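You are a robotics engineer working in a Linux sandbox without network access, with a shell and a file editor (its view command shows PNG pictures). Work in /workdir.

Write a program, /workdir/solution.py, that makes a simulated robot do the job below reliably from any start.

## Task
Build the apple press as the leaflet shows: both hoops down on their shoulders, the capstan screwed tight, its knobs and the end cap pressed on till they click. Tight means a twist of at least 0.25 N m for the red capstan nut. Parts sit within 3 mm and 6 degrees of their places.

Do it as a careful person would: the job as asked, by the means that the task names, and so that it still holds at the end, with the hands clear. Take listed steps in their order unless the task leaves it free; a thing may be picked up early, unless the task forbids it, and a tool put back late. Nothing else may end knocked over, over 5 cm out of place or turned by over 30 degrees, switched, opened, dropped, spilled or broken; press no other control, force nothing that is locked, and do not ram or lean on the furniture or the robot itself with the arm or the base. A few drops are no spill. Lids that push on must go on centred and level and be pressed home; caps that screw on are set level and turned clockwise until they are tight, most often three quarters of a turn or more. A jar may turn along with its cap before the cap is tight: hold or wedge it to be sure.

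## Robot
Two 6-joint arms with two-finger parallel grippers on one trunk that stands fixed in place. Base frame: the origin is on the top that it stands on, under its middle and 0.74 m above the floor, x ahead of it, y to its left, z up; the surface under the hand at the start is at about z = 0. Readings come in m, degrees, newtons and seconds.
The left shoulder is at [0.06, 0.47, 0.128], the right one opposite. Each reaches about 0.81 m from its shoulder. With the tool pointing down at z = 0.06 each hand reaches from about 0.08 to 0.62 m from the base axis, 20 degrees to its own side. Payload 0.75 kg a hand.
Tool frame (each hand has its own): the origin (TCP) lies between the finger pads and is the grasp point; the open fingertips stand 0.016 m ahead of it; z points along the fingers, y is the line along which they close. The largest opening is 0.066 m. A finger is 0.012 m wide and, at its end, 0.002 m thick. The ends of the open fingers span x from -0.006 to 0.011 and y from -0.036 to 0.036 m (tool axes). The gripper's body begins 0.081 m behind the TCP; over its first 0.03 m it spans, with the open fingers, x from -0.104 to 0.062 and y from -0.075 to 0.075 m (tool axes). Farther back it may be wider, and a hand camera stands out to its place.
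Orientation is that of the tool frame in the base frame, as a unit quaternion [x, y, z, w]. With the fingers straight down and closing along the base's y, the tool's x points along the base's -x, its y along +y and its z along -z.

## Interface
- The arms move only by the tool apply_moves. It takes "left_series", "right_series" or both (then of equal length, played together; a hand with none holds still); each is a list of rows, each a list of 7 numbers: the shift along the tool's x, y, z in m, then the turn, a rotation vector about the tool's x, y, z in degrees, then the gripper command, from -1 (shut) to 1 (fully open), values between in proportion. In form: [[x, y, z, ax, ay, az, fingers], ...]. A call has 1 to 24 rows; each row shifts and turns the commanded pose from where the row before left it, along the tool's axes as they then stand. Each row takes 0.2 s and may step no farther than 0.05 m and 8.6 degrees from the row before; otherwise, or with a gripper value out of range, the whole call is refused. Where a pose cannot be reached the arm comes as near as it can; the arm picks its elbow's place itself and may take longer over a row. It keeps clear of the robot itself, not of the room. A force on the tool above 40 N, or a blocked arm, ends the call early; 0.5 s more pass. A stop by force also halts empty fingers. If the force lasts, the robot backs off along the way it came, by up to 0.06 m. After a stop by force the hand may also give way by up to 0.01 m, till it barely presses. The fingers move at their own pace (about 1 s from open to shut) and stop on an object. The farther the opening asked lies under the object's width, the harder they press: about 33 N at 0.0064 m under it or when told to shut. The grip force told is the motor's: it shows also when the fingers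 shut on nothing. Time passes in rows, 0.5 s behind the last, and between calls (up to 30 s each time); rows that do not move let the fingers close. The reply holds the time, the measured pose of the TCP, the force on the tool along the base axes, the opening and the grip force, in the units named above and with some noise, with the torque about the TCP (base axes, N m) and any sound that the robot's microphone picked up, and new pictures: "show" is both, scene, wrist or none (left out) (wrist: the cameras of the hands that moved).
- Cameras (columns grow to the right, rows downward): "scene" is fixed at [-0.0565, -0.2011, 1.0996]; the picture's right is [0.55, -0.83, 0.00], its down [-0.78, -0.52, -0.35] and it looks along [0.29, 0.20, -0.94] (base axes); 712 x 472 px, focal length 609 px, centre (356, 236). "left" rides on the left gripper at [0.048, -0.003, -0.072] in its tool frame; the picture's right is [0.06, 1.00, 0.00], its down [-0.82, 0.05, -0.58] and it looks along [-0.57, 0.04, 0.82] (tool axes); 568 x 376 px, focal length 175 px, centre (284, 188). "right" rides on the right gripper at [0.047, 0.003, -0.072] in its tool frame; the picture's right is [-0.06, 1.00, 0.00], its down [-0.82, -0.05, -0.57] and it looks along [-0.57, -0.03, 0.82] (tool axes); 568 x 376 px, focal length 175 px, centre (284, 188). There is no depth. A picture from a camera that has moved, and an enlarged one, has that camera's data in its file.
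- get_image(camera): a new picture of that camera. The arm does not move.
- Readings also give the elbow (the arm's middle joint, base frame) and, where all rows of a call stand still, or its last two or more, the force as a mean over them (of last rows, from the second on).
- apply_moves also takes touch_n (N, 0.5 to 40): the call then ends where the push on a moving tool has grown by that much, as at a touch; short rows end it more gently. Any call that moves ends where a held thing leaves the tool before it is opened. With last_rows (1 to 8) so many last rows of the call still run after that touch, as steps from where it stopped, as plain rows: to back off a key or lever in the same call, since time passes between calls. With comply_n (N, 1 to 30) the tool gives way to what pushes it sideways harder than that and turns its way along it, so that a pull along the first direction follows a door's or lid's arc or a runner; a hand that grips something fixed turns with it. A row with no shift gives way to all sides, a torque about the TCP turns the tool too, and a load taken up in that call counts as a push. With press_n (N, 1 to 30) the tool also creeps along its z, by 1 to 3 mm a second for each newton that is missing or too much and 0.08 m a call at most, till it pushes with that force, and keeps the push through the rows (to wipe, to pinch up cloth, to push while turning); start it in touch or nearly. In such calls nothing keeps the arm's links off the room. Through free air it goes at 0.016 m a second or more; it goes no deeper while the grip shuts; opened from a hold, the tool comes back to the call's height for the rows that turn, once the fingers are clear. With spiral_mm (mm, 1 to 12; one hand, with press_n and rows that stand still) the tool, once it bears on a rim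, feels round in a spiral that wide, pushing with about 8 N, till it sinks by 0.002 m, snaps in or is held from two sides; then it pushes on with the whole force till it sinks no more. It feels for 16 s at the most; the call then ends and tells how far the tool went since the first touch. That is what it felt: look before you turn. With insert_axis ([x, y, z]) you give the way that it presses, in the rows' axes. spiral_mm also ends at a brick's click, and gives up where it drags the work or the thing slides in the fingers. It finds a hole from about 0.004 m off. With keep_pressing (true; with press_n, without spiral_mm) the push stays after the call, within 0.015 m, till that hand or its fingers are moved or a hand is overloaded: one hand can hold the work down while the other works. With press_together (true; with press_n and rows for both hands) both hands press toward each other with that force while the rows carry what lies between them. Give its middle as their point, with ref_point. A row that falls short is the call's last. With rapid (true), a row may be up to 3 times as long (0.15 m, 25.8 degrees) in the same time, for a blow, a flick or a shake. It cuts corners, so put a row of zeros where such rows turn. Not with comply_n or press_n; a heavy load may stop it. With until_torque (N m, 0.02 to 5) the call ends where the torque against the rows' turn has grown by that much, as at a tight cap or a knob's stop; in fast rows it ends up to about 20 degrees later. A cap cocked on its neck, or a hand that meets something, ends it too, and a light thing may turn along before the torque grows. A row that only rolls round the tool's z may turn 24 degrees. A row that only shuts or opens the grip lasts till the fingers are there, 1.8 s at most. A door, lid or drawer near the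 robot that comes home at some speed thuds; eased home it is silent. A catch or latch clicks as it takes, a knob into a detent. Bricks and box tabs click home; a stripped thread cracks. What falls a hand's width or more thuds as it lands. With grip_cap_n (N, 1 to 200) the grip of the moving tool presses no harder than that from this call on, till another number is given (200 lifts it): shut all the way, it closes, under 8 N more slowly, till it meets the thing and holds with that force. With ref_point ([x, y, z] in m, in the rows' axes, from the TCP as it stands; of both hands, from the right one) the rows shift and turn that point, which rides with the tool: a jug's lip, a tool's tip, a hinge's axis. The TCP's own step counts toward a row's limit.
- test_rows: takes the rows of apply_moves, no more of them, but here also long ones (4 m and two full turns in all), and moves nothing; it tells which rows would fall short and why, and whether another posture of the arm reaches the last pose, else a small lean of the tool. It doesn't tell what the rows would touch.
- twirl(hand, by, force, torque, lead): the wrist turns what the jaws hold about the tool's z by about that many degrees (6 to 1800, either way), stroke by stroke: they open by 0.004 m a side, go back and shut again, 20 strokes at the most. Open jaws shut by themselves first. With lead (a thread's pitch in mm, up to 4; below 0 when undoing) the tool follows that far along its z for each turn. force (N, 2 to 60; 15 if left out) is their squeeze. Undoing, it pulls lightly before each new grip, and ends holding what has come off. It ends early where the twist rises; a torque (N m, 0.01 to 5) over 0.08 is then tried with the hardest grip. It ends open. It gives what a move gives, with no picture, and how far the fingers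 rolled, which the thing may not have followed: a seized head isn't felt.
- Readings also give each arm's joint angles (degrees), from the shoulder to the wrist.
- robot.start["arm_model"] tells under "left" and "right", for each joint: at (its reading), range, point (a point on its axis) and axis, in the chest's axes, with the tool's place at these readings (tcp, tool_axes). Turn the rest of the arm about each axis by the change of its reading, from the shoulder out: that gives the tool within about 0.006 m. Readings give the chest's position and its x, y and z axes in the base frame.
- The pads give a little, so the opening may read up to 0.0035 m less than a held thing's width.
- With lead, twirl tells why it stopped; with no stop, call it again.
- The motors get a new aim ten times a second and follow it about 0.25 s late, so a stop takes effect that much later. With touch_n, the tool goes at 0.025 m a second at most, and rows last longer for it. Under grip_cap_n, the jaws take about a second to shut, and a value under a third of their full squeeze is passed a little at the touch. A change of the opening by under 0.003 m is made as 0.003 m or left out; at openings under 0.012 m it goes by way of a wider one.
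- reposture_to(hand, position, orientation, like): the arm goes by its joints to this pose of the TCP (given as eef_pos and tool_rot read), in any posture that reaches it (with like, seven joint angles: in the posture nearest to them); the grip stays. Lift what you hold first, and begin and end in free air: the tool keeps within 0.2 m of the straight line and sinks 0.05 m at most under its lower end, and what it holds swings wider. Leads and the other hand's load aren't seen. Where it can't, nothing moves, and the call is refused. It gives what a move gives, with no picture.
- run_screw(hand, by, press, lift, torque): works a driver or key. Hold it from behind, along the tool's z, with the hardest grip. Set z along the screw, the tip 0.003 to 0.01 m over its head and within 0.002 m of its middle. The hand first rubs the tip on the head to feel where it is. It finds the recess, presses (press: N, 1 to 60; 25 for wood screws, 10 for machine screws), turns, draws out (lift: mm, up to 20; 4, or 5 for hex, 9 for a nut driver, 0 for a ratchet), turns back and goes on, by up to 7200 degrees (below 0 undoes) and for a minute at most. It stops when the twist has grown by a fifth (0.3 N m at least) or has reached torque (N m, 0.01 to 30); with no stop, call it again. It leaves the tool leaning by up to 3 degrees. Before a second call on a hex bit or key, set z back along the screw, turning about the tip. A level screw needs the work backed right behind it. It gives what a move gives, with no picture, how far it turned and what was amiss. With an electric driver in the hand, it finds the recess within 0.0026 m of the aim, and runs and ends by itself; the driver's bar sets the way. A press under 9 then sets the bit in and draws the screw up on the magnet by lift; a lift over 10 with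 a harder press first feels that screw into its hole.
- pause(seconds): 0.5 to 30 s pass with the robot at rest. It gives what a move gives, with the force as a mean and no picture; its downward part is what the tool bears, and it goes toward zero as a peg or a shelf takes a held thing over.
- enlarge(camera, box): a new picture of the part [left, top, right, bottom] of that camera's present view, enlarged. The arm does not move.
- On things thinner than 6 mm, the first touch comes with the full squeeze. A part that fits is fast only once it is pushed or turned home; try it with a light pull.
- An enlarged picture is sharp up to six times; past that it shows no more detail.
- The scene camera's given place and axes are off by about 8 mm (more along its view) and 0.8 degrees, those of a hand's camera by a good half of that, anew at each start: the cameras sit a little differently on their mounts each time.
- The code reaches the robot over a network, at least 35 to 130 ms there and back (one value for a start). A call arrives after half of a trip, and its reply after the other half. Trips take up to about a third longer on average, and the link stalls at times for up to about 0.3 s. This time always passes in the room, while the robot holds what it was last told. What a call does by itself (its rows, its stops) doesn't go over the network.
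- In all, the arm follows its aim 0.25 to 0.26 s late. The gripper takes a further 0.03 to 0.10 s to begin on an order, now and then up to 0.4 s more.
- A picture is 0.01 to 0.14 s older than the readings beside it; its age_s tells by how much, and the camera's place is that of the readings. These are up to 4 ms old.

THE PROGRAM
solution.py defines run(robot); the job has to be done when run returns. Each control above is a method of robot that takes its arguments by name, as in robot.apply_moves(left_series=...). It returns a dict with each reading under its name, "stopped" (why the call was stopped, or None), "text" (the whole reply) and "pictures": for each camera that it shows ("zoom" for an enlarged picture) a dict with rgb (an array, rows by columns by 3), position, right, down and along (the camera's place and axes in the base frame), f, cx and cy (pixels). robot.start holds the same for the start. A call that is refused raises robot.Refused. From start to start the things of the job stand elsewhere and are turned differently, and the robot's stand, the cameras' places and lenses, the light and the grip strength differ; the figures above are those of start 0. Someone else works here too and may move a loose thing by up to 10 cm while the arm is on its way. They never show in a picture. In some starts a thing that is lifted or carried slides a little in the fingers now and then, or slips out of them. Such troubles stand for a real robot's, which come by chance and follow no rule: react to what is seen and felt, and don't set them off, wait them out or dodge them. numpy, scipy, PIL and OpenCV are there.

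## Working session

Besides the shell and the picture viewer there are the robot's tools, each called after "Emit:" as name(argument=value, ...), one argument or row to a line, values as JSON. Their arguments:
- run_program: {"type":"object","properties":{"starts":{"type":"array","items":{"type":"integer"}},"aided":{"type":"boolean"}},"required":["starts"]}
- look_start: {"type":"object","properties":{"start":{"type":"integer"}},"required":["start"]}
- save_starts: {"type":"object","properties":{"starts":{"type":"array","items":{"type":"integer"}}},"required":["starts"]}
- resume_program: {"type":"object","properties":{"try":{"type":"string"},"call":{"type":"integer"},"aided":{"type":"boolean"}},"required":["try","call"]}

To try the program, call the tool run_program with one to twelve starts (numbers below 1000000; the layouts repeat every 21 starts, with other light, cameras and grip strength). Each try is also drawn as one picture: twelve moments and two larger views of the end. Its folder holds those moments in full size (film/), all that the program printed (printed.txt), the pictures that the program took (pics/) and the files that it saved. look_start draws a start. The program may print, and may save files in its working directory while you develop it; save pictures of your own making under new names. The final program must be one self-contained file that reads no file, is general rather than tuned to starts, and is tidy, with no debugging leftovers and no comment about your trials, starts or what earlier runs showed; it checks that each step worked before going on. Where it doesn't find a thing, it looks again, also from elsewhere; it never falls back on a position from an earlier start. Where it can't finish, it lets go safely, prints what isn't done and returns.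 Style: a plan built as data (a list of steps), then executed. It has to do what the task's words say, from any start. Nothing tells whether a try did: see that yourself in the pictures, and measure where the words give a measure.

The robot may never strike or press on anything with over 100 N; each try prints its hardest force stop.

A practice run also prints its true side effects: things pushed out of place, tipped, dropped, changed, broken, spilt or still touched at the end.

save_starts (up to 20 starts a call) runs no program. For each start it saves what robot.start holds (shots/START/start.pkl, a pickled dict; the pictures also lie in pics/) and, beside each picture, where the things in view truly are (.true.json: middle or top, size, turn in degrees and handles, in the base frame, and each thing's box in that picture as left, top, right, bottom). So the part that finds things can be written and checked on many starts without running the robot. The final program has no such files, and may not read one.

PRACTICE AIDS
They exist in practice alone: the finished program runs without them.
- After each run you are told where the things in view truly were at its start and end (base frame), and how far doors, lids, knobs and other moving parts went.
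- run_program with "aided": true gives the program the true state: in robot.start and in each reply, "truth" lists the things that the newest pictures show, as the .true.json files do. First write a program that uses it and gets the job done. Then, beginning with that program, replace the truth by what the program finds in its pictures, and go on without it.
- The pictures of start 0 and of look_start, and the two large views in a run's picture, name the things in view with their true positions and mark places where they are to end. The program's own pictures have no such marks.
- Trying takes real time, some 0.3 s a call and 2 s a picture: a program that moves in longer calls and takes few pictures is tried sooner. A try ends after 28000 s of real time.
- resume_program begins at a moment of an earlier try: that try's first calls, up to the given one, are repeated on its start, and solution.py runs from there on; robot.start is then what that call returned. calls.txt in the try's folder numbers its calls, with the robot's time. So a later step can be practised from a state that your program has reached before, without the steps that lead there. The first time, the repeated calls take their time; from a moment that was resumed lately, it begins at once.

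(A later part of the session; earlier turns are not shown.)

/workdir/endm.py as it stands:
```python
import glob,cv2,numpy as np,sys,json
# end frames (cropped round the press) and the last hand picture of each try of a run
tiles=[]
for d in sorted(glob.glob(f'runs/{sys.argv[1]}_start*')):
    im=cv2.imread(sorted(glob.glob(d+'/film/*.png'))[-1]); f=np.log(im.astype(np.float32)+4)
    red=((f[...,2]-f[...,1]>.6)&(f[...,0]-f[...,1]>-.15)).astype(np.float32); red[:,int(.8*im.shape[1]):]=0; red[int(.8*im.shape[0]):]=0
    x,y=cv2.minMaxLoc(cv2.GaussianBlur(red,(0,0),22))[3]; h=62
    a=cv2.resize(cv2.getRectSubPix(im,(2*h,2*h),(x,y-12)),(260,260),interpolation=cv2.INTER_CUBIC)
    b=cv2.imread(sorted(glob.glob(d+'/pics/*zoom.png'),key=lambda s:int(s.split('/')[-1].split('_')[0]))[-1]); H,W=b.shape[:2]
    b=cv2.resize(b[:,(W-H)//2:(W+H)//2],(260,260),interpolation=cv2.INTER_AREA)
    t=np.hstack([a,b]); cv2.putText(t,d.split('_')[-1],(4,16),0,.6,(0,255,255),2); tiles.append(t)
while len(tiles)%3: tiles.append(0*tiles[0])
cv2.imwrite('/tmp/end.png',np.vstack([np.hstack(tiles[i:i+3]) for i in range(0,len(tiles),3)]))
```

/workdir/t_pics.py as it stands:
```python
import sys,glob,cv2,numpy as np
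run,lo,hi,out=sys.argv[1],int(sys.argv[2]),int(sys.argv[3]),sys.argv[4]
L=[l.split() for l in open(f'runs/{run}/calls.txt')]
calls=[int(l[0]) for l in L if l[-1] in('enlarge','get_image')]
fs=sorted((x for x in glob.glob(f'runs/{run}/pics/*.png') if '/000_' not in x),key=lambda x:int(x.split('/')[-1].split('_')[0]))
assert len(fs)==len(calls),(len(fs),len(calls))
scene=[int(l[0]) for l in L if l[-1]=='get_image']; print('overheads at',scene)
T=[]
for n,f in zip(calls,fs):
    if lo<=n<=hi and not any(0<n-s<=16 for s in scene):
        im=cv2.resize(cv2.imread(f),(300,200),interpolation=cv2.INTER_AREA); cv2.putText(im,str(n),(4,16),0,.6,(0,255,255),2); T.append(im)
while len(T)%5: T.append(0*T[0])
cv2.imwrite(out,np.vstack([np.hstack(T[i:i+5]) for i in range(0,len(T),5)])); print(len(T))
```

Emit:
run_program(
  starts=[111,1052,117,118,119,120,121,122,123,124,125,126],
)

```text
start 111: the program ran to its end; ended at 1587 s after 841 calls; force stops 0; side effects: none; picture: runs/063_start111/film.png
truly, at the start (base frame, m): red press pan middle [0.245, -0.04, 0.086], turned -90.0 degrees; oak stave middle [-0.051, 0.302, 0.049], turned -18.0 degrees; oak stave middle [0.04, 0.267, 0.049], turned -88.0 degrees; oak stave middle [0.056, 0.176, 0.049], turned -70.0 degrees; oak stave middle [0.263, 0.12, 0.049], turned -153.0 degrees; oak stave middle [0.308, 0.174, 0.049], turned 66.0 degrees; oak stave middle [0.406, 0.058, 0.049], turned 126.0 degrees; oak stave middle [0.409, -0.113, 0.049], turned -97.0 degrees; steel drain plate middle [0.145, -0.208, 0.009], turned -86.0 degrees; black hoop middle [0.265, -0.355, 0.009], turned 67.0 degrees; silver hoop middle [0.44, 0.287, 0.007], turned 37.0 degrees; wooden press plate middle [0.3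, -0.204, 0.014], turned -86.0 degrees; round beech block middle [0.212, 0.349, 0.014], turned 116.0 degrees; round beech block middle [0.338, 0.101, 0.014], turned 140.0 degrees; red capstan nut middle [0.423, -0.338, 0.016], turned 142.0 degrees; wooden handle knob middle [0.057, 0.1, 0.011], turned -42.0 degrees
truly, at the end (base frame, m): red press pan middle [0.245, -0.04, 0.086], turned -90.0 degrees; oak stave middle [0.2, -0.039, 0.075], turned 90.0 degrees; oak stave middle [0.255, 0.015, 0.075], turned 0.0 degrees; oak stave middle [0.255, -0.095, 0.075], turned -179.0 degrees; oak stave middle [0.294, -0.001, 0.075], turned -45.0 degrees; oak stave middle [0.216, -0.079, 0.075], turned 135.0 degrees; oak stave middle [0.31, -0.04, 0.075], turned -91.0 degrees; oak stave middle [0.216, -0.001, 0.075], turned 45.0 degrees; oak stave middle [0.294, -0.079, 0.075], turned -135.0 degrees; steel drain plate middle [0.255, -0.039, 0.035], turned -162.0 degrees; black hoop middle [0.255, -0.04, 0.067], turned 50.0 degrees; silver hoop middle [0.254, -0.04, 0.107], turned -23.0 degrees; wooden press plate middle [0.255, -0.04, 0.058], turned -92.0 degrees; round beech block middle [0.255, -0.039, 0.114], turned 42.0 degrees; round beech block middle [0.255, -0.039, 0.086], turned 75.0 degrees; brass thrust washer middle [0.255, -0.04, 0.132], turned 89.0 degrees
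The press is built.

start 1052: the program ran to its end; ended at 1558 s after 834 calls; force stops 0; side effects: none; picture: runs/063_start1052/film.png
truly, at the start (base frame, m): red press pan middle [0.345, 0.06, 0.086], turned -90.0 degrees; oak stave middle [0.341, 0.466, 0.049], turned -132.0 degrees; oak stave middle [0.423, 0.41, 0.049], turned 31.0 degrees; oak stave middle [0.522, 0.177, 0.049], turned -155.0 degrees; oak stave middle [0.191, 0.078, 0.049], turned -27.0 degrees; oak stave middle [0.061, 0.222, 0.049], turned 118.0 degrees; oak stave middle [0.218, 0.498, 0.049], turned 41.0 degrees; oak stave middle [0.09, 0.0, 0.049], turned 117.0 degrees; oak stave middle [0.357, 0.342, 0.049], turned -179.0 degrees; steel drain plate middle [0.217, -0.116, 0.009], turned -72.0 degrees; black hoop middle [0.307, -0.354, 0.009], turned -143.0 degrees; silver hoop middle [0.46, 0.279, 0.007], turned 83.0 degrees; wooden press plate middle [0.375, -0.191, 0.014], turned 109.0 degrees; round beech block middle [0.141, 0.177, 0.014], turned 33.0 degrees; round beech block middle [0.517, 0.002, 0.014], turned -174.0 degrees; brass thrust washer middle [0.333, -0.073, 0.005], turned -32.0 degrees
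truly, at the end (base frame, m): red press pan middle [0.345, 0.06, 0.086], turned -90.0 degrees; oak stave middle [0.394, 0.099, 0.075], turned -46.0 degrees; oak stave middle [0.41, 0.06, 0.075], turned -90.0 degrees; oak stave middle [0.316, 0.021, 0.075], turned 135.0 degrees; oak stave middle [0.394, 0.021, 0.075], turned -135.0 degrees; oak stave middle [0.355, 0.005, 0.075], turned 180.0 degrees; oak stave middle [0.355, 0.115, 0.075], turned 0.0 degrees; oak stave middle [0.316, 0.099, 0.075], turned 45.0 degrees; oak stave middle [0.3, 0.06, 0.075], turned 90.0 degrees; steel drain plate middle [0.354, 0.06, 0.035], turned -59.0 degrees; black hoop middle [0.356, 0.061, 0.067], turned -159.0 degrees; silver hoop middle [0.354, 0.06, 0.107], turned 82.0 degrees; wooden press plate middle [0.354, 0.06, 0.058], turned 96.0 degrees; round beech block middle [0.355, 0.061, 0.086], turned 62.0 degrees; round beech block middle [0.355, 0.06, 0.114], turned 168.0 degrees; brass thrust washer middle [0.355, 0.06, 0.132], turned -70.0 degrees
press plate: the press plate slipped out of the fingers
The press is built.

start 117: the program ran to its end; ended at 1433 s after 797 calls; force stops 0; side effects: none; picture: runs/063_start117/film.png
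truly, at the start (base frame, m): red press pan middle [0.326, -0.038, 0.086], turned -89.0 degrees; oak stave middle [0.377, 0.16, 0.049], turned 147.0 degrees; oak stave middle [0.202, 0.324, 0.049], turned -86.0 degrees; oak stave middle [0.157, 0.137, 0.049], turned -92.0 degrees; oak stave middle [0.094, 0.146, 0.049], turned 93.0 degrees; oak stave middle [0.443, 0.195, 0.049], turned 115.0 degrees; oak stave middle [0.511, -0.007, 0.049], turned 132.0 degrees; oak stave middle [0.134, 0.281, 0.049], turned -100.0 degrees; oak stave middle [0.074, -0.048, 0.049], turned -115.0 degrees; steel drain plate middle [0.218, -0.238, 0.009], turned -76.0 degrees; black hoop middle [0.257, -0.455, 0.009], turned -103.0 degrees; silver hoop middle [0.402, 0.298, 0.007], turned -83.0 degrees; wooden press plate middle [0.348, -0.224, 0.014], turned 80.0 degrees; round beech block middle [0.483, -0.11, 0.014], turned 63.0 degrees; round beech block middle [0.48, 0.12, 0.014], turned 30.0 degrees; brass thrust washer middle [0.495, -0.217, 0.005], turned 175.0 degrees
truly, at the end (base frame, m): red press pan middle [0.326, -0.038, 0.086], turned -89.0 degrees; oak stave middle [0.376, 0.002, 0.075], turned -45.0 degrees; oak stave middle [0.391, -0.037, 0.075], turned -89.0 degrees; oak stave middle [0.337, -0.094, 0.075], turned -180.0 degrees; oak stave middle [0.297, 0.001, 0.075], turned 45.0 degrees; oak stave middle [0.297, -0.078, 0.075], turned 135.0 degrees; oak stave middle [0.281, -0.039, 0.075], turned 90.0 degrees; oak stave middle [0.335, 0.017, 0.075], turned 1.0 degrees; oak stave middle [0.376, -0.077, 0.075], turned -134.0 degrees; steel drain plate middle [0.336, -0.038, 0.035], turned -120.0 degrees; black hoop middle [0.337, -0.039, 0.067], turned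 -105.0 degrees; silver hoop middle [0.335, -0.038, 0.107], turned -157.0 degrees; wooden press plate middle [0.337, -0.038, 0.058], turned 142.0 degrees; round beech block middle [0.336, -0.038, 0.086], turned 110.0 degrees; round beech block middle [0.336, -0.038, 0.114], turned 2.0 degrees; brass thrust washer middle [0.336, -0.038, 0.132], turned -121.0 degrees
The press is built.

start 118: the program ran to its end; ended at 811 s after 502 calls; force stops 0; side effects: none; picture: runs/063_start118/film.png
truly, at the start (base frame, m): red press pan middle [0.368, 0.047, 0.086], turned -95.0 degrees; oak stave middle [0.084, 0.222, 0.049], turned 84.0 degrees; oak stave middle [0.129, 0.209, 0.049], turned 18.0 degrees; oak stave middle [0.274, 0.446, 0.049], turned -120.0 degrees; oak stave middle [0.121, 0.156, 0.049], turned -73.0 degrees; oak stave middle [0.545, 0.339, 0.049], turned -147.0 degrees; oak stave middle [0.153, 0.265, 0.049], turned 30.0 degrees; oak stave middle [0.393, 0.484, 0.049], turned 63.0 degrees; oak stave middle [0.106, 0.334, 0.049], turned -105.0 degrees; steel drain plate middle [0.115, -0.092, 0.009], turned 55.0 degrees; black hoop middle [0.11, -0.239, 0.009], turned 95.0 degrees; silver hoop middle [0.406, 0.355, 0.007], turned -93.0 degrees; wooden press plate middle [0.321, -0.178, 0.014], turned -88.0 degrees; round beech block middle [0.365, 0.205, 0.014], turned -47.0 degrees; round beech block middle [0.455, 0.21, 0.014], turned -76.0 degrees; brass thrust washer middle [0.511, 0.034, 0.005], turned 178.0 degrees
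truly, at the end (base frame, m): red press pan middle [0.368, 0.047, 0.086], turned -95.0 degrees; oak stave middle [0.084, 0.236, 0.027], turned 78.0 degrees; oak stave middle [0.434, 0.042, 0.075], turned -95.0 degrees; oak stave middle [0.373, -0.009, 0.075], turned 175.0 degrees; oak stave middle [0.413, 0.004, 0.075], turned -140.0 degrees; oak stave middle [0.343, 0.089, 0.075], turned 40.0 degrees; oak stave middle [0.132, 0.236, 0.016], turned -94.0 degrees; oak stave middle [0.383, 0.102, 0.075], turned -5.0 degrees; oak stave middle [0.323, 0.051, 0.075], turned 85.0 degrees; steel drain plate middle [0.378, 0.047, 0.035], turned 129.0 degrees; black hoop middle [0.11, -0.239, 0.009], turned 95.0 degrees; silver hoop middle [0.406, 0.355, 0.007], turned -93.0 degrees; wooden press plate middle [0.321, -0.178, 0.014], turned -88.0 degrees; round beech block middle [0.365, 0.205, 0.014], turned -47.0 degrees; round beech block middle [0.455, 0.21, 0.014], turned -76.0 degrees; brass thrust washer middle [0.511, 0.034, 0.005], turned 178.0 degrees
stave 4: the stave slipped out of the fingers
stave 7: there is no free way
stave 7: the fingers did not get round the stave
stave 7: the fingers did not get round the stave
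stave 7: a place is out of reach
stave 7: a place is out of reach
stave 7: a place is out of reach
stave 7: a place is out of reach
gave up at the stave 7
Not done: stave 7, stave 8, black hoop, silver hoop, press plate, lower block, upper block, washer, capstan, first knob, second knob, end cap.

start 119: the program ran to its end; ended at 1457 s after 805 calls; force stops 0; side effects: none; picture: runs/063_start119/film.png
truly, at the start (base frame, m): red press pan middle [0.332, 0.082, 0.086], turned -90.0 degrees; oak stave middle [0.155, 0.335, 0.049], turned -50.0 degrees; oak stave middle [0.192, 0.142, 0.049], turned -18.0 degrees; oak stave middle [0.382, 0.23, 0.049], turned -6.0 degrees; oak stave middle [0.146, -0.055, 0.049], turned 1.0 degrees; oak stave middle [0.09, 0.164, 0.049], turned 54.0 degrees; oak stave middle [0.295, 0.512, 0.049], turned 178.0 degrees; oak stave middle [0.147, 0.186, 0.049], turned 85.0 degrees; oak stave middle [0.068, 0.221, 0.049], turned 68.0 degrees; steel drain plate middle [0.243, -0.079, 0.009], turned -96.0 degrees; black hoop middle [0.284, -0.255, 0.009], turned -8.0 degrees; silver hoop middle [0.555, 0.381, 0.007], turned 94.0 degrees; wooden press plate middle [0.361, -0.102, 0.014], turned -86.0 degrees; round beech block middle [0.497, 0.033, 0.014], turned -38.0 degrees; round beech block middle [0.471, 0.248, 0.014], turned 31.0 degrees; brass thrust washer middle [0.475, -0.102, 0.005], turned 174.0 degrees
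truly, at the end (base frame, m): red press pan middle [0.332, 0.082, 0.086], turned -90.0 degrees; oak stave middle [0.342, 0.138, 0.075], turned 0.0 degrees; oak stave middle [0.398, 0.082, 0.075], turned -90.0 degrees; oak stave middle [0.381, 0.043, 0.075], turned -135.0 degrees; oak stave middle [0.287, 0.082, 0.075], turned 90.0 degrees; oak stave middle [0.302, 0.122, 0.075], turned 45.0 degrees; oak stave middle [0.342, 0.027, 0.075], turned -180.0 degrees; oak stave middle [0.303, 0.043, 0.075], turned 135.0 degrees; oak stave middle [0.381, 0.122, 0.075], turned -45.0 degrees; steel drain plate middle [0.342, 0.083, 0.035], turned -60.0 degrees; black hoop middle [0.342, 0.083, 0.067], turned 97.0 degrees; silver hoop middle [0.342, 0.081, 0.107], turned 82.0 degrees; wooden press plate middle [0.342, 0.083, 0.058], turned -100.0 degrees; round beech block middle [0.342, 0.082, 0.114], turned -53.0 degrees; round beech block middle [0.343, 0.083, 0.086], turned -10.0 degrees; brass thrust washer middle [0.342, 0.082, 0.132], turned -120.0 degrees
black hoop: the black hoop does not show in the hand
The press is built.

start 120: the program ran to its end; ended at 1405 s after 772 calls; force stops 0; side effects: none; picture: runs/063_start120/film.png
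truly, at the start (base frame, m): red press pan middle [0.345, 0.06, 0.086], turned -90.0 degrees; oak stave middle [0.136, 0.302, 0.049], turned -163.0 degrees; oak stave middle [0.42, 0.202, 0.049], turned 177.0 degrees; oak stave middle [0.044, 0.265, 0.049], turned -164.0 degrees; oak stave middle [0.125, 0.161, 0.049], turned -80.0 degrees; oak stave middle [0.414, 0.31, 0.049], turned 145.0 degrees; oak stave middle [0.508, 0.095, 0.049], turned -136.0 degrees; oak stave middle [0.186, 0.449, 0.049], turned 123.0 degrees; steel drain plate middle [0.133, -0.123, 0.009], turned 8.0 degrees; black hoop middle [0.213, -0.271, 0.009], turned -173.0 degrees; silver hoop middle [0.389, 0.503, 0.007], turned 23.0 degrees; wooden press plate middle [0.34, -0.119, 0.014], turned 124.0 degrees; round beech block middle [0.2, 0.114, 0.014], turned -1.0 degrees; round beech block middle [0.488, 0.186, 0.014], turned 87.0 degrees; brass thrust washer middle [0.492, -0.034, 0.005], turned 41.0 degrees; red capstan nut middle [0.544, -0.246, 0.016], turned -130.0 degrees
truly, at the end (base frame, m): red press pan middle [0.345, 0.06, 0.086], turned -90.0 degrees; oak stave middle [0.411, 0.06, 0.075], turned -91.0 degrees; oak stave middle [0.316, 0.099, 0.075], turned 45.0 degrees; oak stave middle [0.355, 0.115, 0.075], turned 0.0 degrees; oak stave middle [0.394, 0.021, 0.075], turned -135.0 degrees; oak stave middle [0.355, 0.004, 0.075], turned 180.0 degrees; oak stave middle [0.3, 0.06, 0.075], turned 90.0 degrees; oak stave middle [0.316, 0.021, 0.075], turned 135.0 degrees; oak stave middle [0.394, 0.099, 0.075], turned -45.0 degrees; steel drain plate middle [0.354, 0.06, 0.035], turned 49.0 degrees; black hoop middle [0.355, 0.06, 0.067], turned 142.0 degrees;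 silver hoop middle [0.355, 0.059, 0.107], turned -52.0 degrees; wooden press plate middle [0.356, 0.059, 0.058], turned 121.0 degrees; round beech block middle [0.354, 0.059, 0.114], turned 31.0 degrees; round beech block middle [0.355, 0.06, 0.086], turned 40.0 degrees; brass thrust washer middle [0.355, 0.06, 0.132], turned 42.0 degrees
The press is built.

start 121: the program ran to its end; ended at 1555 s after 894 calls; force stops 0; side effects: none; picture: runs/063_start121/film.png
truly, at the start (base frame, m): red press pan middle [0.345, 0.01, 0.086], turned -90.0 degrees; oak stave middle [0.201, 0.025, 0.049], turned 47.0 degrees; oak stave middle [0.2, -0.031, 0.049], turned 94.0 degrees; oak stave middle [0.356, 0.219, 0.049], turned 70.0 degrees; oak stave middle [0.219, 0.17, 0.057], turned -90.0 degrees; oak stave middle [0.051, 0.132, 0.049], turned -60.0 degrees; oak stave middle [0.255, 0.413, 0.049], turned -171.0 degrees; oak stave middle [0.581, 0.261, 0.049], turned 12.0 degrees; oak stave middle [0.418, 0.141, 0.049], turned -129.0 degrees; steel drain plate middle [0.306, -0.195, 0.009], turned -66.0 degrees; black hoop middle [0.313, -0.349, 0.009], turned -176.0 degrees; silver hoop middle [0.383, 0.427, 0.007], turned -179.0 degrees; wooden press plate middle [0.502, -0.248, 0.014], turned -90.0 degrees; round beech block middle [0.507, 0.08, 0.014], turned -9.0 degrees; round beech block middle [0.424, 0.229, 0.014], turned -103.0 degrees; brass thrust washer middle [0.466, -0.148, 0.005], turned 148.0 degrees
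truly, at the end (base frame, m): red press pan middle [0.345, 0.01, 0.086], turned -90.0 degrees; oak stave middle [0.3, 0.01, 0.075], turned 90.0 degrees; oak stave middle [0.316, 0.049, 0.075], turned 45.0 degrees; oak stave middle [0.394, 0.049, 0.075], turned -45.0 degrees; oak stave middle [0.355, -0.045, 0.075], turned -180.0 degrees; oak stave middle [0.394, -0.03, 0.075], turned -135.0 degrees; oak stave middle [0.316, -0.029, 0.075], turned 135.0 degrees; oak stave middle [0.355, 0.065, 0.075], turned 0.0 degrees; oak stave middle [0.411, 0.01, 0.075], turned -90.0 degrees; steel drain plate middle [0.354, 0.01, 0.035], turned -6.0 degrees; black hoop middle [0.356, 0.01, 0.067], turned 169.0 degrees; silver hoop middle [0.354, 0.01, 0.107], turned 89.0 degrees; wooden press plate middle [0.355, 0.01, 0.058], turned -99.0 degrees; round beech block middle [0.355, 0.01, 0.086], turned -29.0 degrees; round beech block middle [0.354, 0.01, 0.114], turned -151.0 degrees; brass thrust washer middle [0.355, 0.009, 0.132], turned 167.0 degrees
The press is built.

start 122: the program ran to its end; ended at 1408 s after 811 calls; force stops 0; side effects: none; picture: runs/063_start122/film.png
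truly, at the start (base frame, m): red press pan middle [0.334, -0.037, 0.086], turned -94.0 degrees; oak stave middle [0.424, 0.278, 0.049], turned 57.0 degrees; oak stave middle [0.364, 0.262, 0.049], turned -141.0 degrees; oak stave middle [0.481, 0.339, 0.049], turned 101.0 degrees; oak stave middle [0.145, 0.282, 0.049], turned 10.0 degrees; oak stave middle [0.096, 0.138, 0.049], turned 28.0 degrees; oak stave middle [0.089, 0.057, 0.049], turned -169.0 degrees; oak stave middle [0.148, 0.135, 0.049], turned 72.0 degrees; oak stave middle [0.478, -0.111, 0.049], turned 24.0 degrees; steel drain plate middle [0.095, -0.225, 0.009], turned -100.0 degrees; black hoop middle [0.26, -0.365, 0.009], turned 17.0 degrees; silver hoop middle [0.474, 0.178, 0.007], turned 92.0 degrees; wooden press plate middle [0.346, -0.204, 0.014], turned -69.0 degrees; round beech block middle [0.362, 0.154, 0.014], turned -74.0 degrees; round beech block middle [0.5, 0.033, 0.014], turned -108.0 degrees; brass thrust washer middle [0.444, -0.338, 0.005], turned 51.0 degrees
truly, at the end (base frame, m): red press pan middle [0.334, -0.036, 0.086], turned -95.0 degrees; oak stave middle [0.399, -0.041, 0.075], turned -95.0 degrees; oak stave middle [0.386, -0.001, 0.075], turned -50.0 degrees; oak stave middle [0.289, -0.032, 0.075], turned 85.0 degrees; oak stave middle [0.348, 0.018, 0.075], turned -5.0 degrees; oak stave middle [0.302, -0.072, 0.075], turned 131.0 degrees; oak stave middle [0.34, -0.092, 0.075], turned 175.0 degrees; oak stave middle [0.308, 0.006, 0.075], turned 42.0 degrees; oak stave middle [0.38, -0.079, 0.075], turned -140.0 degrees; steel drain plate middle [0.344, -0.037, 0.035], turned -180.0 degrees; black hoop middle [0.344, -0.036, 0.067], turned -18.0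 degrees; silver hoop middle [0.344, -0.036, 0.107], turned 107.0 degrees; wooden press plate middle [0.344, -0.037, 0.058], turned -104.0 degrees; round beech block middle [0.343, -0.037, 0.114], turned -139.0 degrees; round beech block middle [0.344, -0.036, 0.086], turned -103.0 degrees; brass thrust washer middle [0.344, -0.037, 0.132], turned 104.0 degrees
The press is built.

start 123: the program ran to its end; ended at 1404 s after 778 calls; force stops 0; side effects: none; picture: runs/063_start123/film.png
truly, at the start (base frame, m): red press pan middle [0.347, -0.057, 0.086], turned -89.0 degrees; oak stave middle [0.377, 0.34, 0.049], turned -153.0 degrees; oak stave middle [0.472, 0.069, 0.049], turned 16.0 degrees; oak stave middle [0.179, -0.079, 0.049], turned 173.0 degrees; oak stave middle [0.073, 0.107, 0.049], turned 77.0 degrees; oak stave middle [0.109, 0.016, 0.049], turned -161.0 degrees; oak stave middle [0.201, 0.052, 0.049], turned -150.0 degrees; oak stave middle [0.166, 0.342, 0.049], turned -26.0 degrees; oak stave middle [0.148, 0.2, 0.049], turned -177.0 degrees; steel drain plate middle [0.271, -0.272, 0.009], turned 125.0 degrees; black hoop middle [0.302, -0.459, 0.009], turned 178.0 degrees; silver hoop middle [0.403, 0.22, 0.007], turned -84.0 degrees; wooden press plate middle [0.48, -0.219, 0.014], turned 102.0 degrees; round beech block middle [0.616, 0.222, 0.014], turned 91.0 degrees; round beech block middle [0.537, 0.201, 0.014], turned -59.0 degrees; brass thrust washer middle [0.385, -0.228, 0.005], turned -138.0 degrees
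truly, at the end (base frame, m): red press pan middle [0.347, -0.056, 0.086], turned -89.0 degrees; oak stave middle [0.318, -0.017, 0.075], turned 46.0 degrees; oak stave middle [0.319, -0.096, 0.075], turned 136.0 degrees; oak stave middle [0.413, -0.056, 0.075], turned -89.0 degrees; oak stave middle [0.357, -0.001, 0.075], turned 1.0 degrees; oak stave middle [0.397, -0.095, 0.075], turned -134.0 degrees; oak stave middle [0.359, -0.112, 0.075], turned -179.0 degrees; oak stave middle [0.396, -0.017, 0.075], turned -44.0 degrees; oak stave middle [0.302, -0.057, 0.075], turned 90.0 degrees; steel drain plate middle [0.358, -0.055, 0.035], turned -173.0 degrees; black hoop middle [0.358, -0.057, 0.067], turned -180.0 degrees; silver hoop middle [0.358, -0.055, 0.107], turned -52.0 degrees; wooden press plate middle [0.358, -0.056, 0.058], turned 87.0 degrees; round beech block middle [0.358, -0.056, 0.086], turned 49.0 degrees; round beech block middle [0.357, -0.056, 0.114], turned -103.0 degrees; brass thrust washer middle [0.358, -0.055, 0.132], turned -124.0 degrees
The press is built.

start 124: the program ran to its end; ended at 1455 s after 797 calls; force stops 0; side effects: none; picture: runs/063_start124/film.png
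truly, at the start (base frame, m): red press pan middle [0.342, -0.041, 0.086], turned -90.0 degrees; oak stave middle [0.139, 0.041, 0.049], turned 29.0 degrees; oak stave middle [0.389, 0.126, 0.049], turned 155.0 degrees; oak stave middle [0.114, -0.005, 0.049], turned 4.0 degrees; oak stave middle [0.501, -0.049, 0.049], turned 130.0 degrees; oak stave middle [0.334, 0.096, 0.049], turned -25.0 degrees; oak stave middle [0.132, 0.181, 0.049], turned -1.0 degrees; oak stave middle [0.311, 0.341, 0.049], turned 113.0 degrees; oak stave middle [0.195, 0.372, 0.049], turned -150.0 degrees; steel drain plate middle [0.232, -0.214, 0.009], turned -72.0 degrees; black hoop middle [0.235, -0.37, 0.009], turned -101.0 degrees; silver hoop middle [0.461, 0.371, 0.007], turned -149.0 degrees; wooden press plate middle [0.351, -0.224, 0.014], turned -106.0 degrees; round beech block middle [0.452, 0.21, 0.014], turned -36.0 degrees; round beech block middle [0.515, 0.032, 0.014], turned 4.0 degrees; brass thrust washer middle [0.095, -0.163, 0.005], turned -145.0 degrees
truly, at the end (base frame, m): red press pan middle [0.342, -0.04, 0.086], turned -90.0 degrees; oak stave middle [0.391, -0.08, 0.075], turned -136.0 degrees; oak stave middle [0.313, -0.001, 0.075], turned 45.0 degrees; oak stave middle [0.352, -0.096, 0.075], turned 179.0 degrees; oak stave middle [0.392, -0.002, 0.075], turned -45.0 degrees; oak stave middle [0.353, 0.015, 0.075], turned 0.0 degrees; oak stave middle [0.408, -0.041, 0.075], turned -90.0 degrees; oak stave middle [0.297, -0.04, 0.075], turned 90.0 degrees; oak stave middle [0.313, -0.079, 0.075], turned 135.0 degrees; steel drain plate middle [0.352, -0.04, 0.035], turned -12.0 degrees; black hoop middle [0.353, -0.04, 0.067], turned -135.0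 degrees; silver hoop middle [0.353, -0.04, 0.107], turned -135.0 degrees; wooden press plate middle [0.353, -0.04, 0.058], turned -48.0 degrees; round beech block middle [0.353, -0.04, 0.114], turned -3.0 degrees; round beech block middle [0.353, -0.04, 0.086], turned -1.0 degrees; brass thrust washer middle [0.353, -0.041, 0.132], turned 131.0 degrees
The press is built.

start 125: the program ran to its end; ended at 1814 s after 989 calls; force stops 0; side effects: none; picture: runs/063_start125/film.png
truly, at the start (base frame, m): red press pan middle [0.399, -0.035, 0.086], turned -98.0 degrees; oak stave middle [0.105, 0.149, 0.049], turned -176.0 degrees; oak stave middle [0.189, -0.005, 0.049], turned -65.0 degrees; oak stave middle [0.241, -0.05, 0.049], turned -105.0 degrees; oak stave middle [0.21, 0.061, 0.049], turned -144.0 degrees; oak stave middle [0.244, 0.004, 0.049], turned 100.0 degrees; oak stave middle [0.499, 0.205, 0.049], turned 48.0 degrees; oak stave middle [0.105, 0.315, 0.049], turned -62.0 degrees; oak stave middle [0.157, 0.115, 0.049], turned 92.0 degrees; steel drain plate middle [0.198, -0.166, 0.009], turned -82.0 degrees; black hoop middle [0.309, -0.444, 0.009], turned 170.0 degrees; silver hoop middle [0.515, 0.323, 0.007], turned -6.0 degrees; wooden press plate middle [0.356, -0.246, 0.014], turned -62.0 degrees; round beech block middle [0.359, 0.112, 0.014], turned -81.0 degrees; round beech block middle [0.46, 0.142, 0.014], turned -77.0 degrees; brass thrust washer middle [0.48, -0.268, 0.005], turned -146.0 degrees
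truly, at the end (base frame, m): red press pan middle [0.399, -0.035, 0.086], turned -98.0 degrees; oak stave middle [0.365, -0.07, 0.075], turned 127.0 degrees; oak stave middle [0.464, -0.044, 0.075], turned -98.0 degrees; oak stave middle [0.443, -0.081, 0.075], turned -143.0 degrees; oak stave middle [0.402, -0.091, 0.075], turned 172.0 degrees; oak stave middle [0.355, -0.029, 0.075], turned 82.0 degrees; oak stave middle [0.417, 0.018, 0.075], turned -8.0 degrees; oak stave middle [0.453, -0.004, 0.075], turned -53.0 degrees; oak stave middle [0.376, 0.008, 0.075], turned 37.0 degrees; steel drain plate middle [0.409, -0.036, 0.035], turned -74.0 degrees; black hoop middle [0.409, -0.036, 0.067], turned 164.0 degrees; silver hoop middle [0.41, -0.037, 0.107], turned -2.0 degrees; wooden press plate middle [0.41, -0.036, 0.058], turned -107.0 degrees; round beech block middle [0.41, -0.036, 0.114], turned -86.0 degrees; round beech block middle [0.41, -0.037, 0.086], turned -53.0 degrees; brass thrust washer middle [0.409, -0.037, 0.132], turned -82.0 degrees
The press is built.

start 126: the program ran to its end; ended at 1499 s after 828 calls; force stops 0; side effects: none; picture: runs/063_start126/film.png
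truly, at the start (base frame, m): red press pan middle [0.336, -0.022, 0.086], turned -89.0 degrees; oak stave middle [0.291, 0.377, 0.049], turned -13.0 degrees; oak stave middle [0.496, 0.287, 0.049], turned 32.0 degrees; oak stave middle [0.088, 0.23, 0.049], turned -15.0 degrees; oak stave middle [0.067, 0.296, 0.049], turned -106.0 degrees; oak stave middle [0.506, 0.059, 0.049], turned -46.0 degrees; oak stave middle [0.443, 0.222, 0.049], turned 20.0 degrees; oak stave middle [0.437, 0.367, 0.049], turned -173.0 degrees; oak stave middle [0.089, 0.177, 0.049], turned 21.0 degrees; steel drain plate middle [0.392, -0.188, 0.009], turned -73.0 degrees; black hoop middle [0.193, -0.344, 0.009], turned -8.0 degrees; silver hoop middle [0.601, 0.279, 0.007], turned 2.0 degrees; wooden press plate middle [0.164, 0.034, 0.014], turned -90.0 degrees; round beech block middle [0.399, 0.153, 0.014], turned -130.0 degrees; round beech block middle [0.52, 0.153, 0.014], turned 174.0 degrees; brass thrust washer middle [0.316, -0.402, 0.005], turned -103.0 degrees
truly, at the end (base frame, m): red press pan middle [0.336, -0.022, 0.086], turned -89.0 degrees; oak stave middle [0.387, -0.06, 0.075], turned -135.0 degrees; oak stave middle [0.402, -0.021, 0.075], turned -89.0 degrees; oak stave middle [0.291, -0.022, 0.075], turned 91.0 degrees; oak stave middle [0.385, 0.018, 0.075], turned -44.0 degrees; oak stave middle [0.346, 0.033, 0.075], turned 1.0 degrees; oak stave middle [0.308, -0.061, 0.075], turned 136.0 degrees; oak stave middle [0.308, 0.017, 0.075], turned 46.0 degrees; oak stave middle [0.347, -0.077, 0.075], turned -180.0 degrees; steel drain plate middle [0.347, -0.021, 0.035], turned -12.0 degrees; black hoop middle [0.348, -0.022, 0.067], turned -37.0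 degrees; silver hoop middle [0.347, -0.021, 0.107], turned 1.0 degrees; wooden press plate middle [0.346, -0.021, 0.058], turned -129.0 degrees; round beech block middle [0.346, -0.021, 0.114], turned -160.0 degrees; round beech block middle [0.347, -0.022, 0.086], turned 121.0 degrees; brass thrust washer middle [0.347, -0.022, 0.132], turned -103.0 degrees
The press is built.
```

```bash
cd /workdir; md5sum solution.py; python3 endm.py 063 >/dev/null 2>&1; tail -75 runs/063_start118/calls.txt | awk '{printf "%s:%s ",$1,substr($4,1,5)}'; echo; python3 t_pics.py 063_start118 400 502 /tmp/m.png; grep -n "out of reach" src/*.py; sed -n '/^def draw_back/,/^def take(/p;/^def close_on/,/^def take(/p' src/70_hands.py | awk '!s[$0]++ || /^$/' | head -70
```

```text
0c8ac89efcc8087bf3adcc91b48d6456  solution.py
416:apply 417:enlar 418:repos 419:apply 420:enlar 421:repos 422:apply 423:repos 424:apply 425:enlar 426:repos 427:apply 428:repos 429:apply 430:enlar 431:repos 432:apply 433:enlar 434:repos 435:apply 436:enlar 437:repos 438:apply 439:enlar 440:repos 441:apply 442:repos 443:apply 444:enlar 445:enlar 446:apply 447:repos 448:apply 449:repos 450:apply 451:repos 452:apply 453:repos 454:apply 455:get_i 456:enlar 457:enlar 458:enlar 459:enlar 460:enlar 461:enlar 462:enlar 463:enlar 464:enlar 465:enlar 466:enlar 467:enlar 468:enlar 469:enlar 470:enlar 471:enlar 472:repos 473:apply 474:apply 475:enlar 476:enlar 477:apply 478:apply 479:apply 480:repos 481:apply 482:apply 483:apply 484:apply 485:apply 486:apply 487:apply 488:apply 489:apply 490:apply 
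overheads at [5, 86, 220, 334, 360, 455]
20
src/30_arm.py:166:            if stopped or slipped or 'out of reach' in self.reply['text']:
src/30_arm.py:172:                    raise Trouble('a place is out of reach')
src/30_arm.py:222:            raise Trouble('a place is out of reach')
src/50_space.py:69:            raise Trouble('a place is out of reach')
def close_on(arm, thing, grasp):
    """Takes the open fingers from where they look at a thing to its grasp, and shuts them."""
    pose = thing.pose @ grasp.pose
    settle(arm, pose @ shift(z=-0.6 * HOVER), 0.0025, tries=2)
    for enough in (0.0018, 0.0022, 0.003, 0.004):
        if not enough < creep(arm, pose) < 0.007:
            break
    if arm.miss(pose) @ pose[:3, 2] > 0.004 or np.linalg.norm(arm.miss(pose)) > 0.006:
        raise Trouble(f'the fingers did not get round the {thing.kind.name}')
    arm.grip(0)
    if not -0.005 < arm.opening - grasp.width < 0.003:
        arm.grip(grasp.width + APPROACH)
        raise Trouble(f'the fingers missed the {thing.kind.name}')


def draw_back(arm, way=None):
    """Draws the hand back along its fingers or else this way; it leans towards the shoulder if the arm is short."""
    tool = arm.tool()
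    way, axis = -tool[:3, 2] if way is None else way, unit(np.cross(Z, arm.shoulder - tool[:3, 3]))
    poses = np.array([shift(*back * way) @ about(carry(tool, PAD), turn(lean * DEG * axis)) @ tool
                      for back in (HOVER, 0.6 * HOVER) for lean in (0, 3, 6, 10, 15, 20)])
    joints = arm.joints_for(poses)
    allowed = arm.allows(joints, -3 * DEG)
    if allowed.any():
        arm.move(poses[np.argmax(allowed * (1 + (joints[:, 2] > 31 * DEG)))], 0.009)




def let_go(arm, wider=RELEASE):
    arm.grip(arm.opening + wider + 0.001)
    arm.load = None
    draw_back(arm)




def take(cell, arm, thing, grasp):
```

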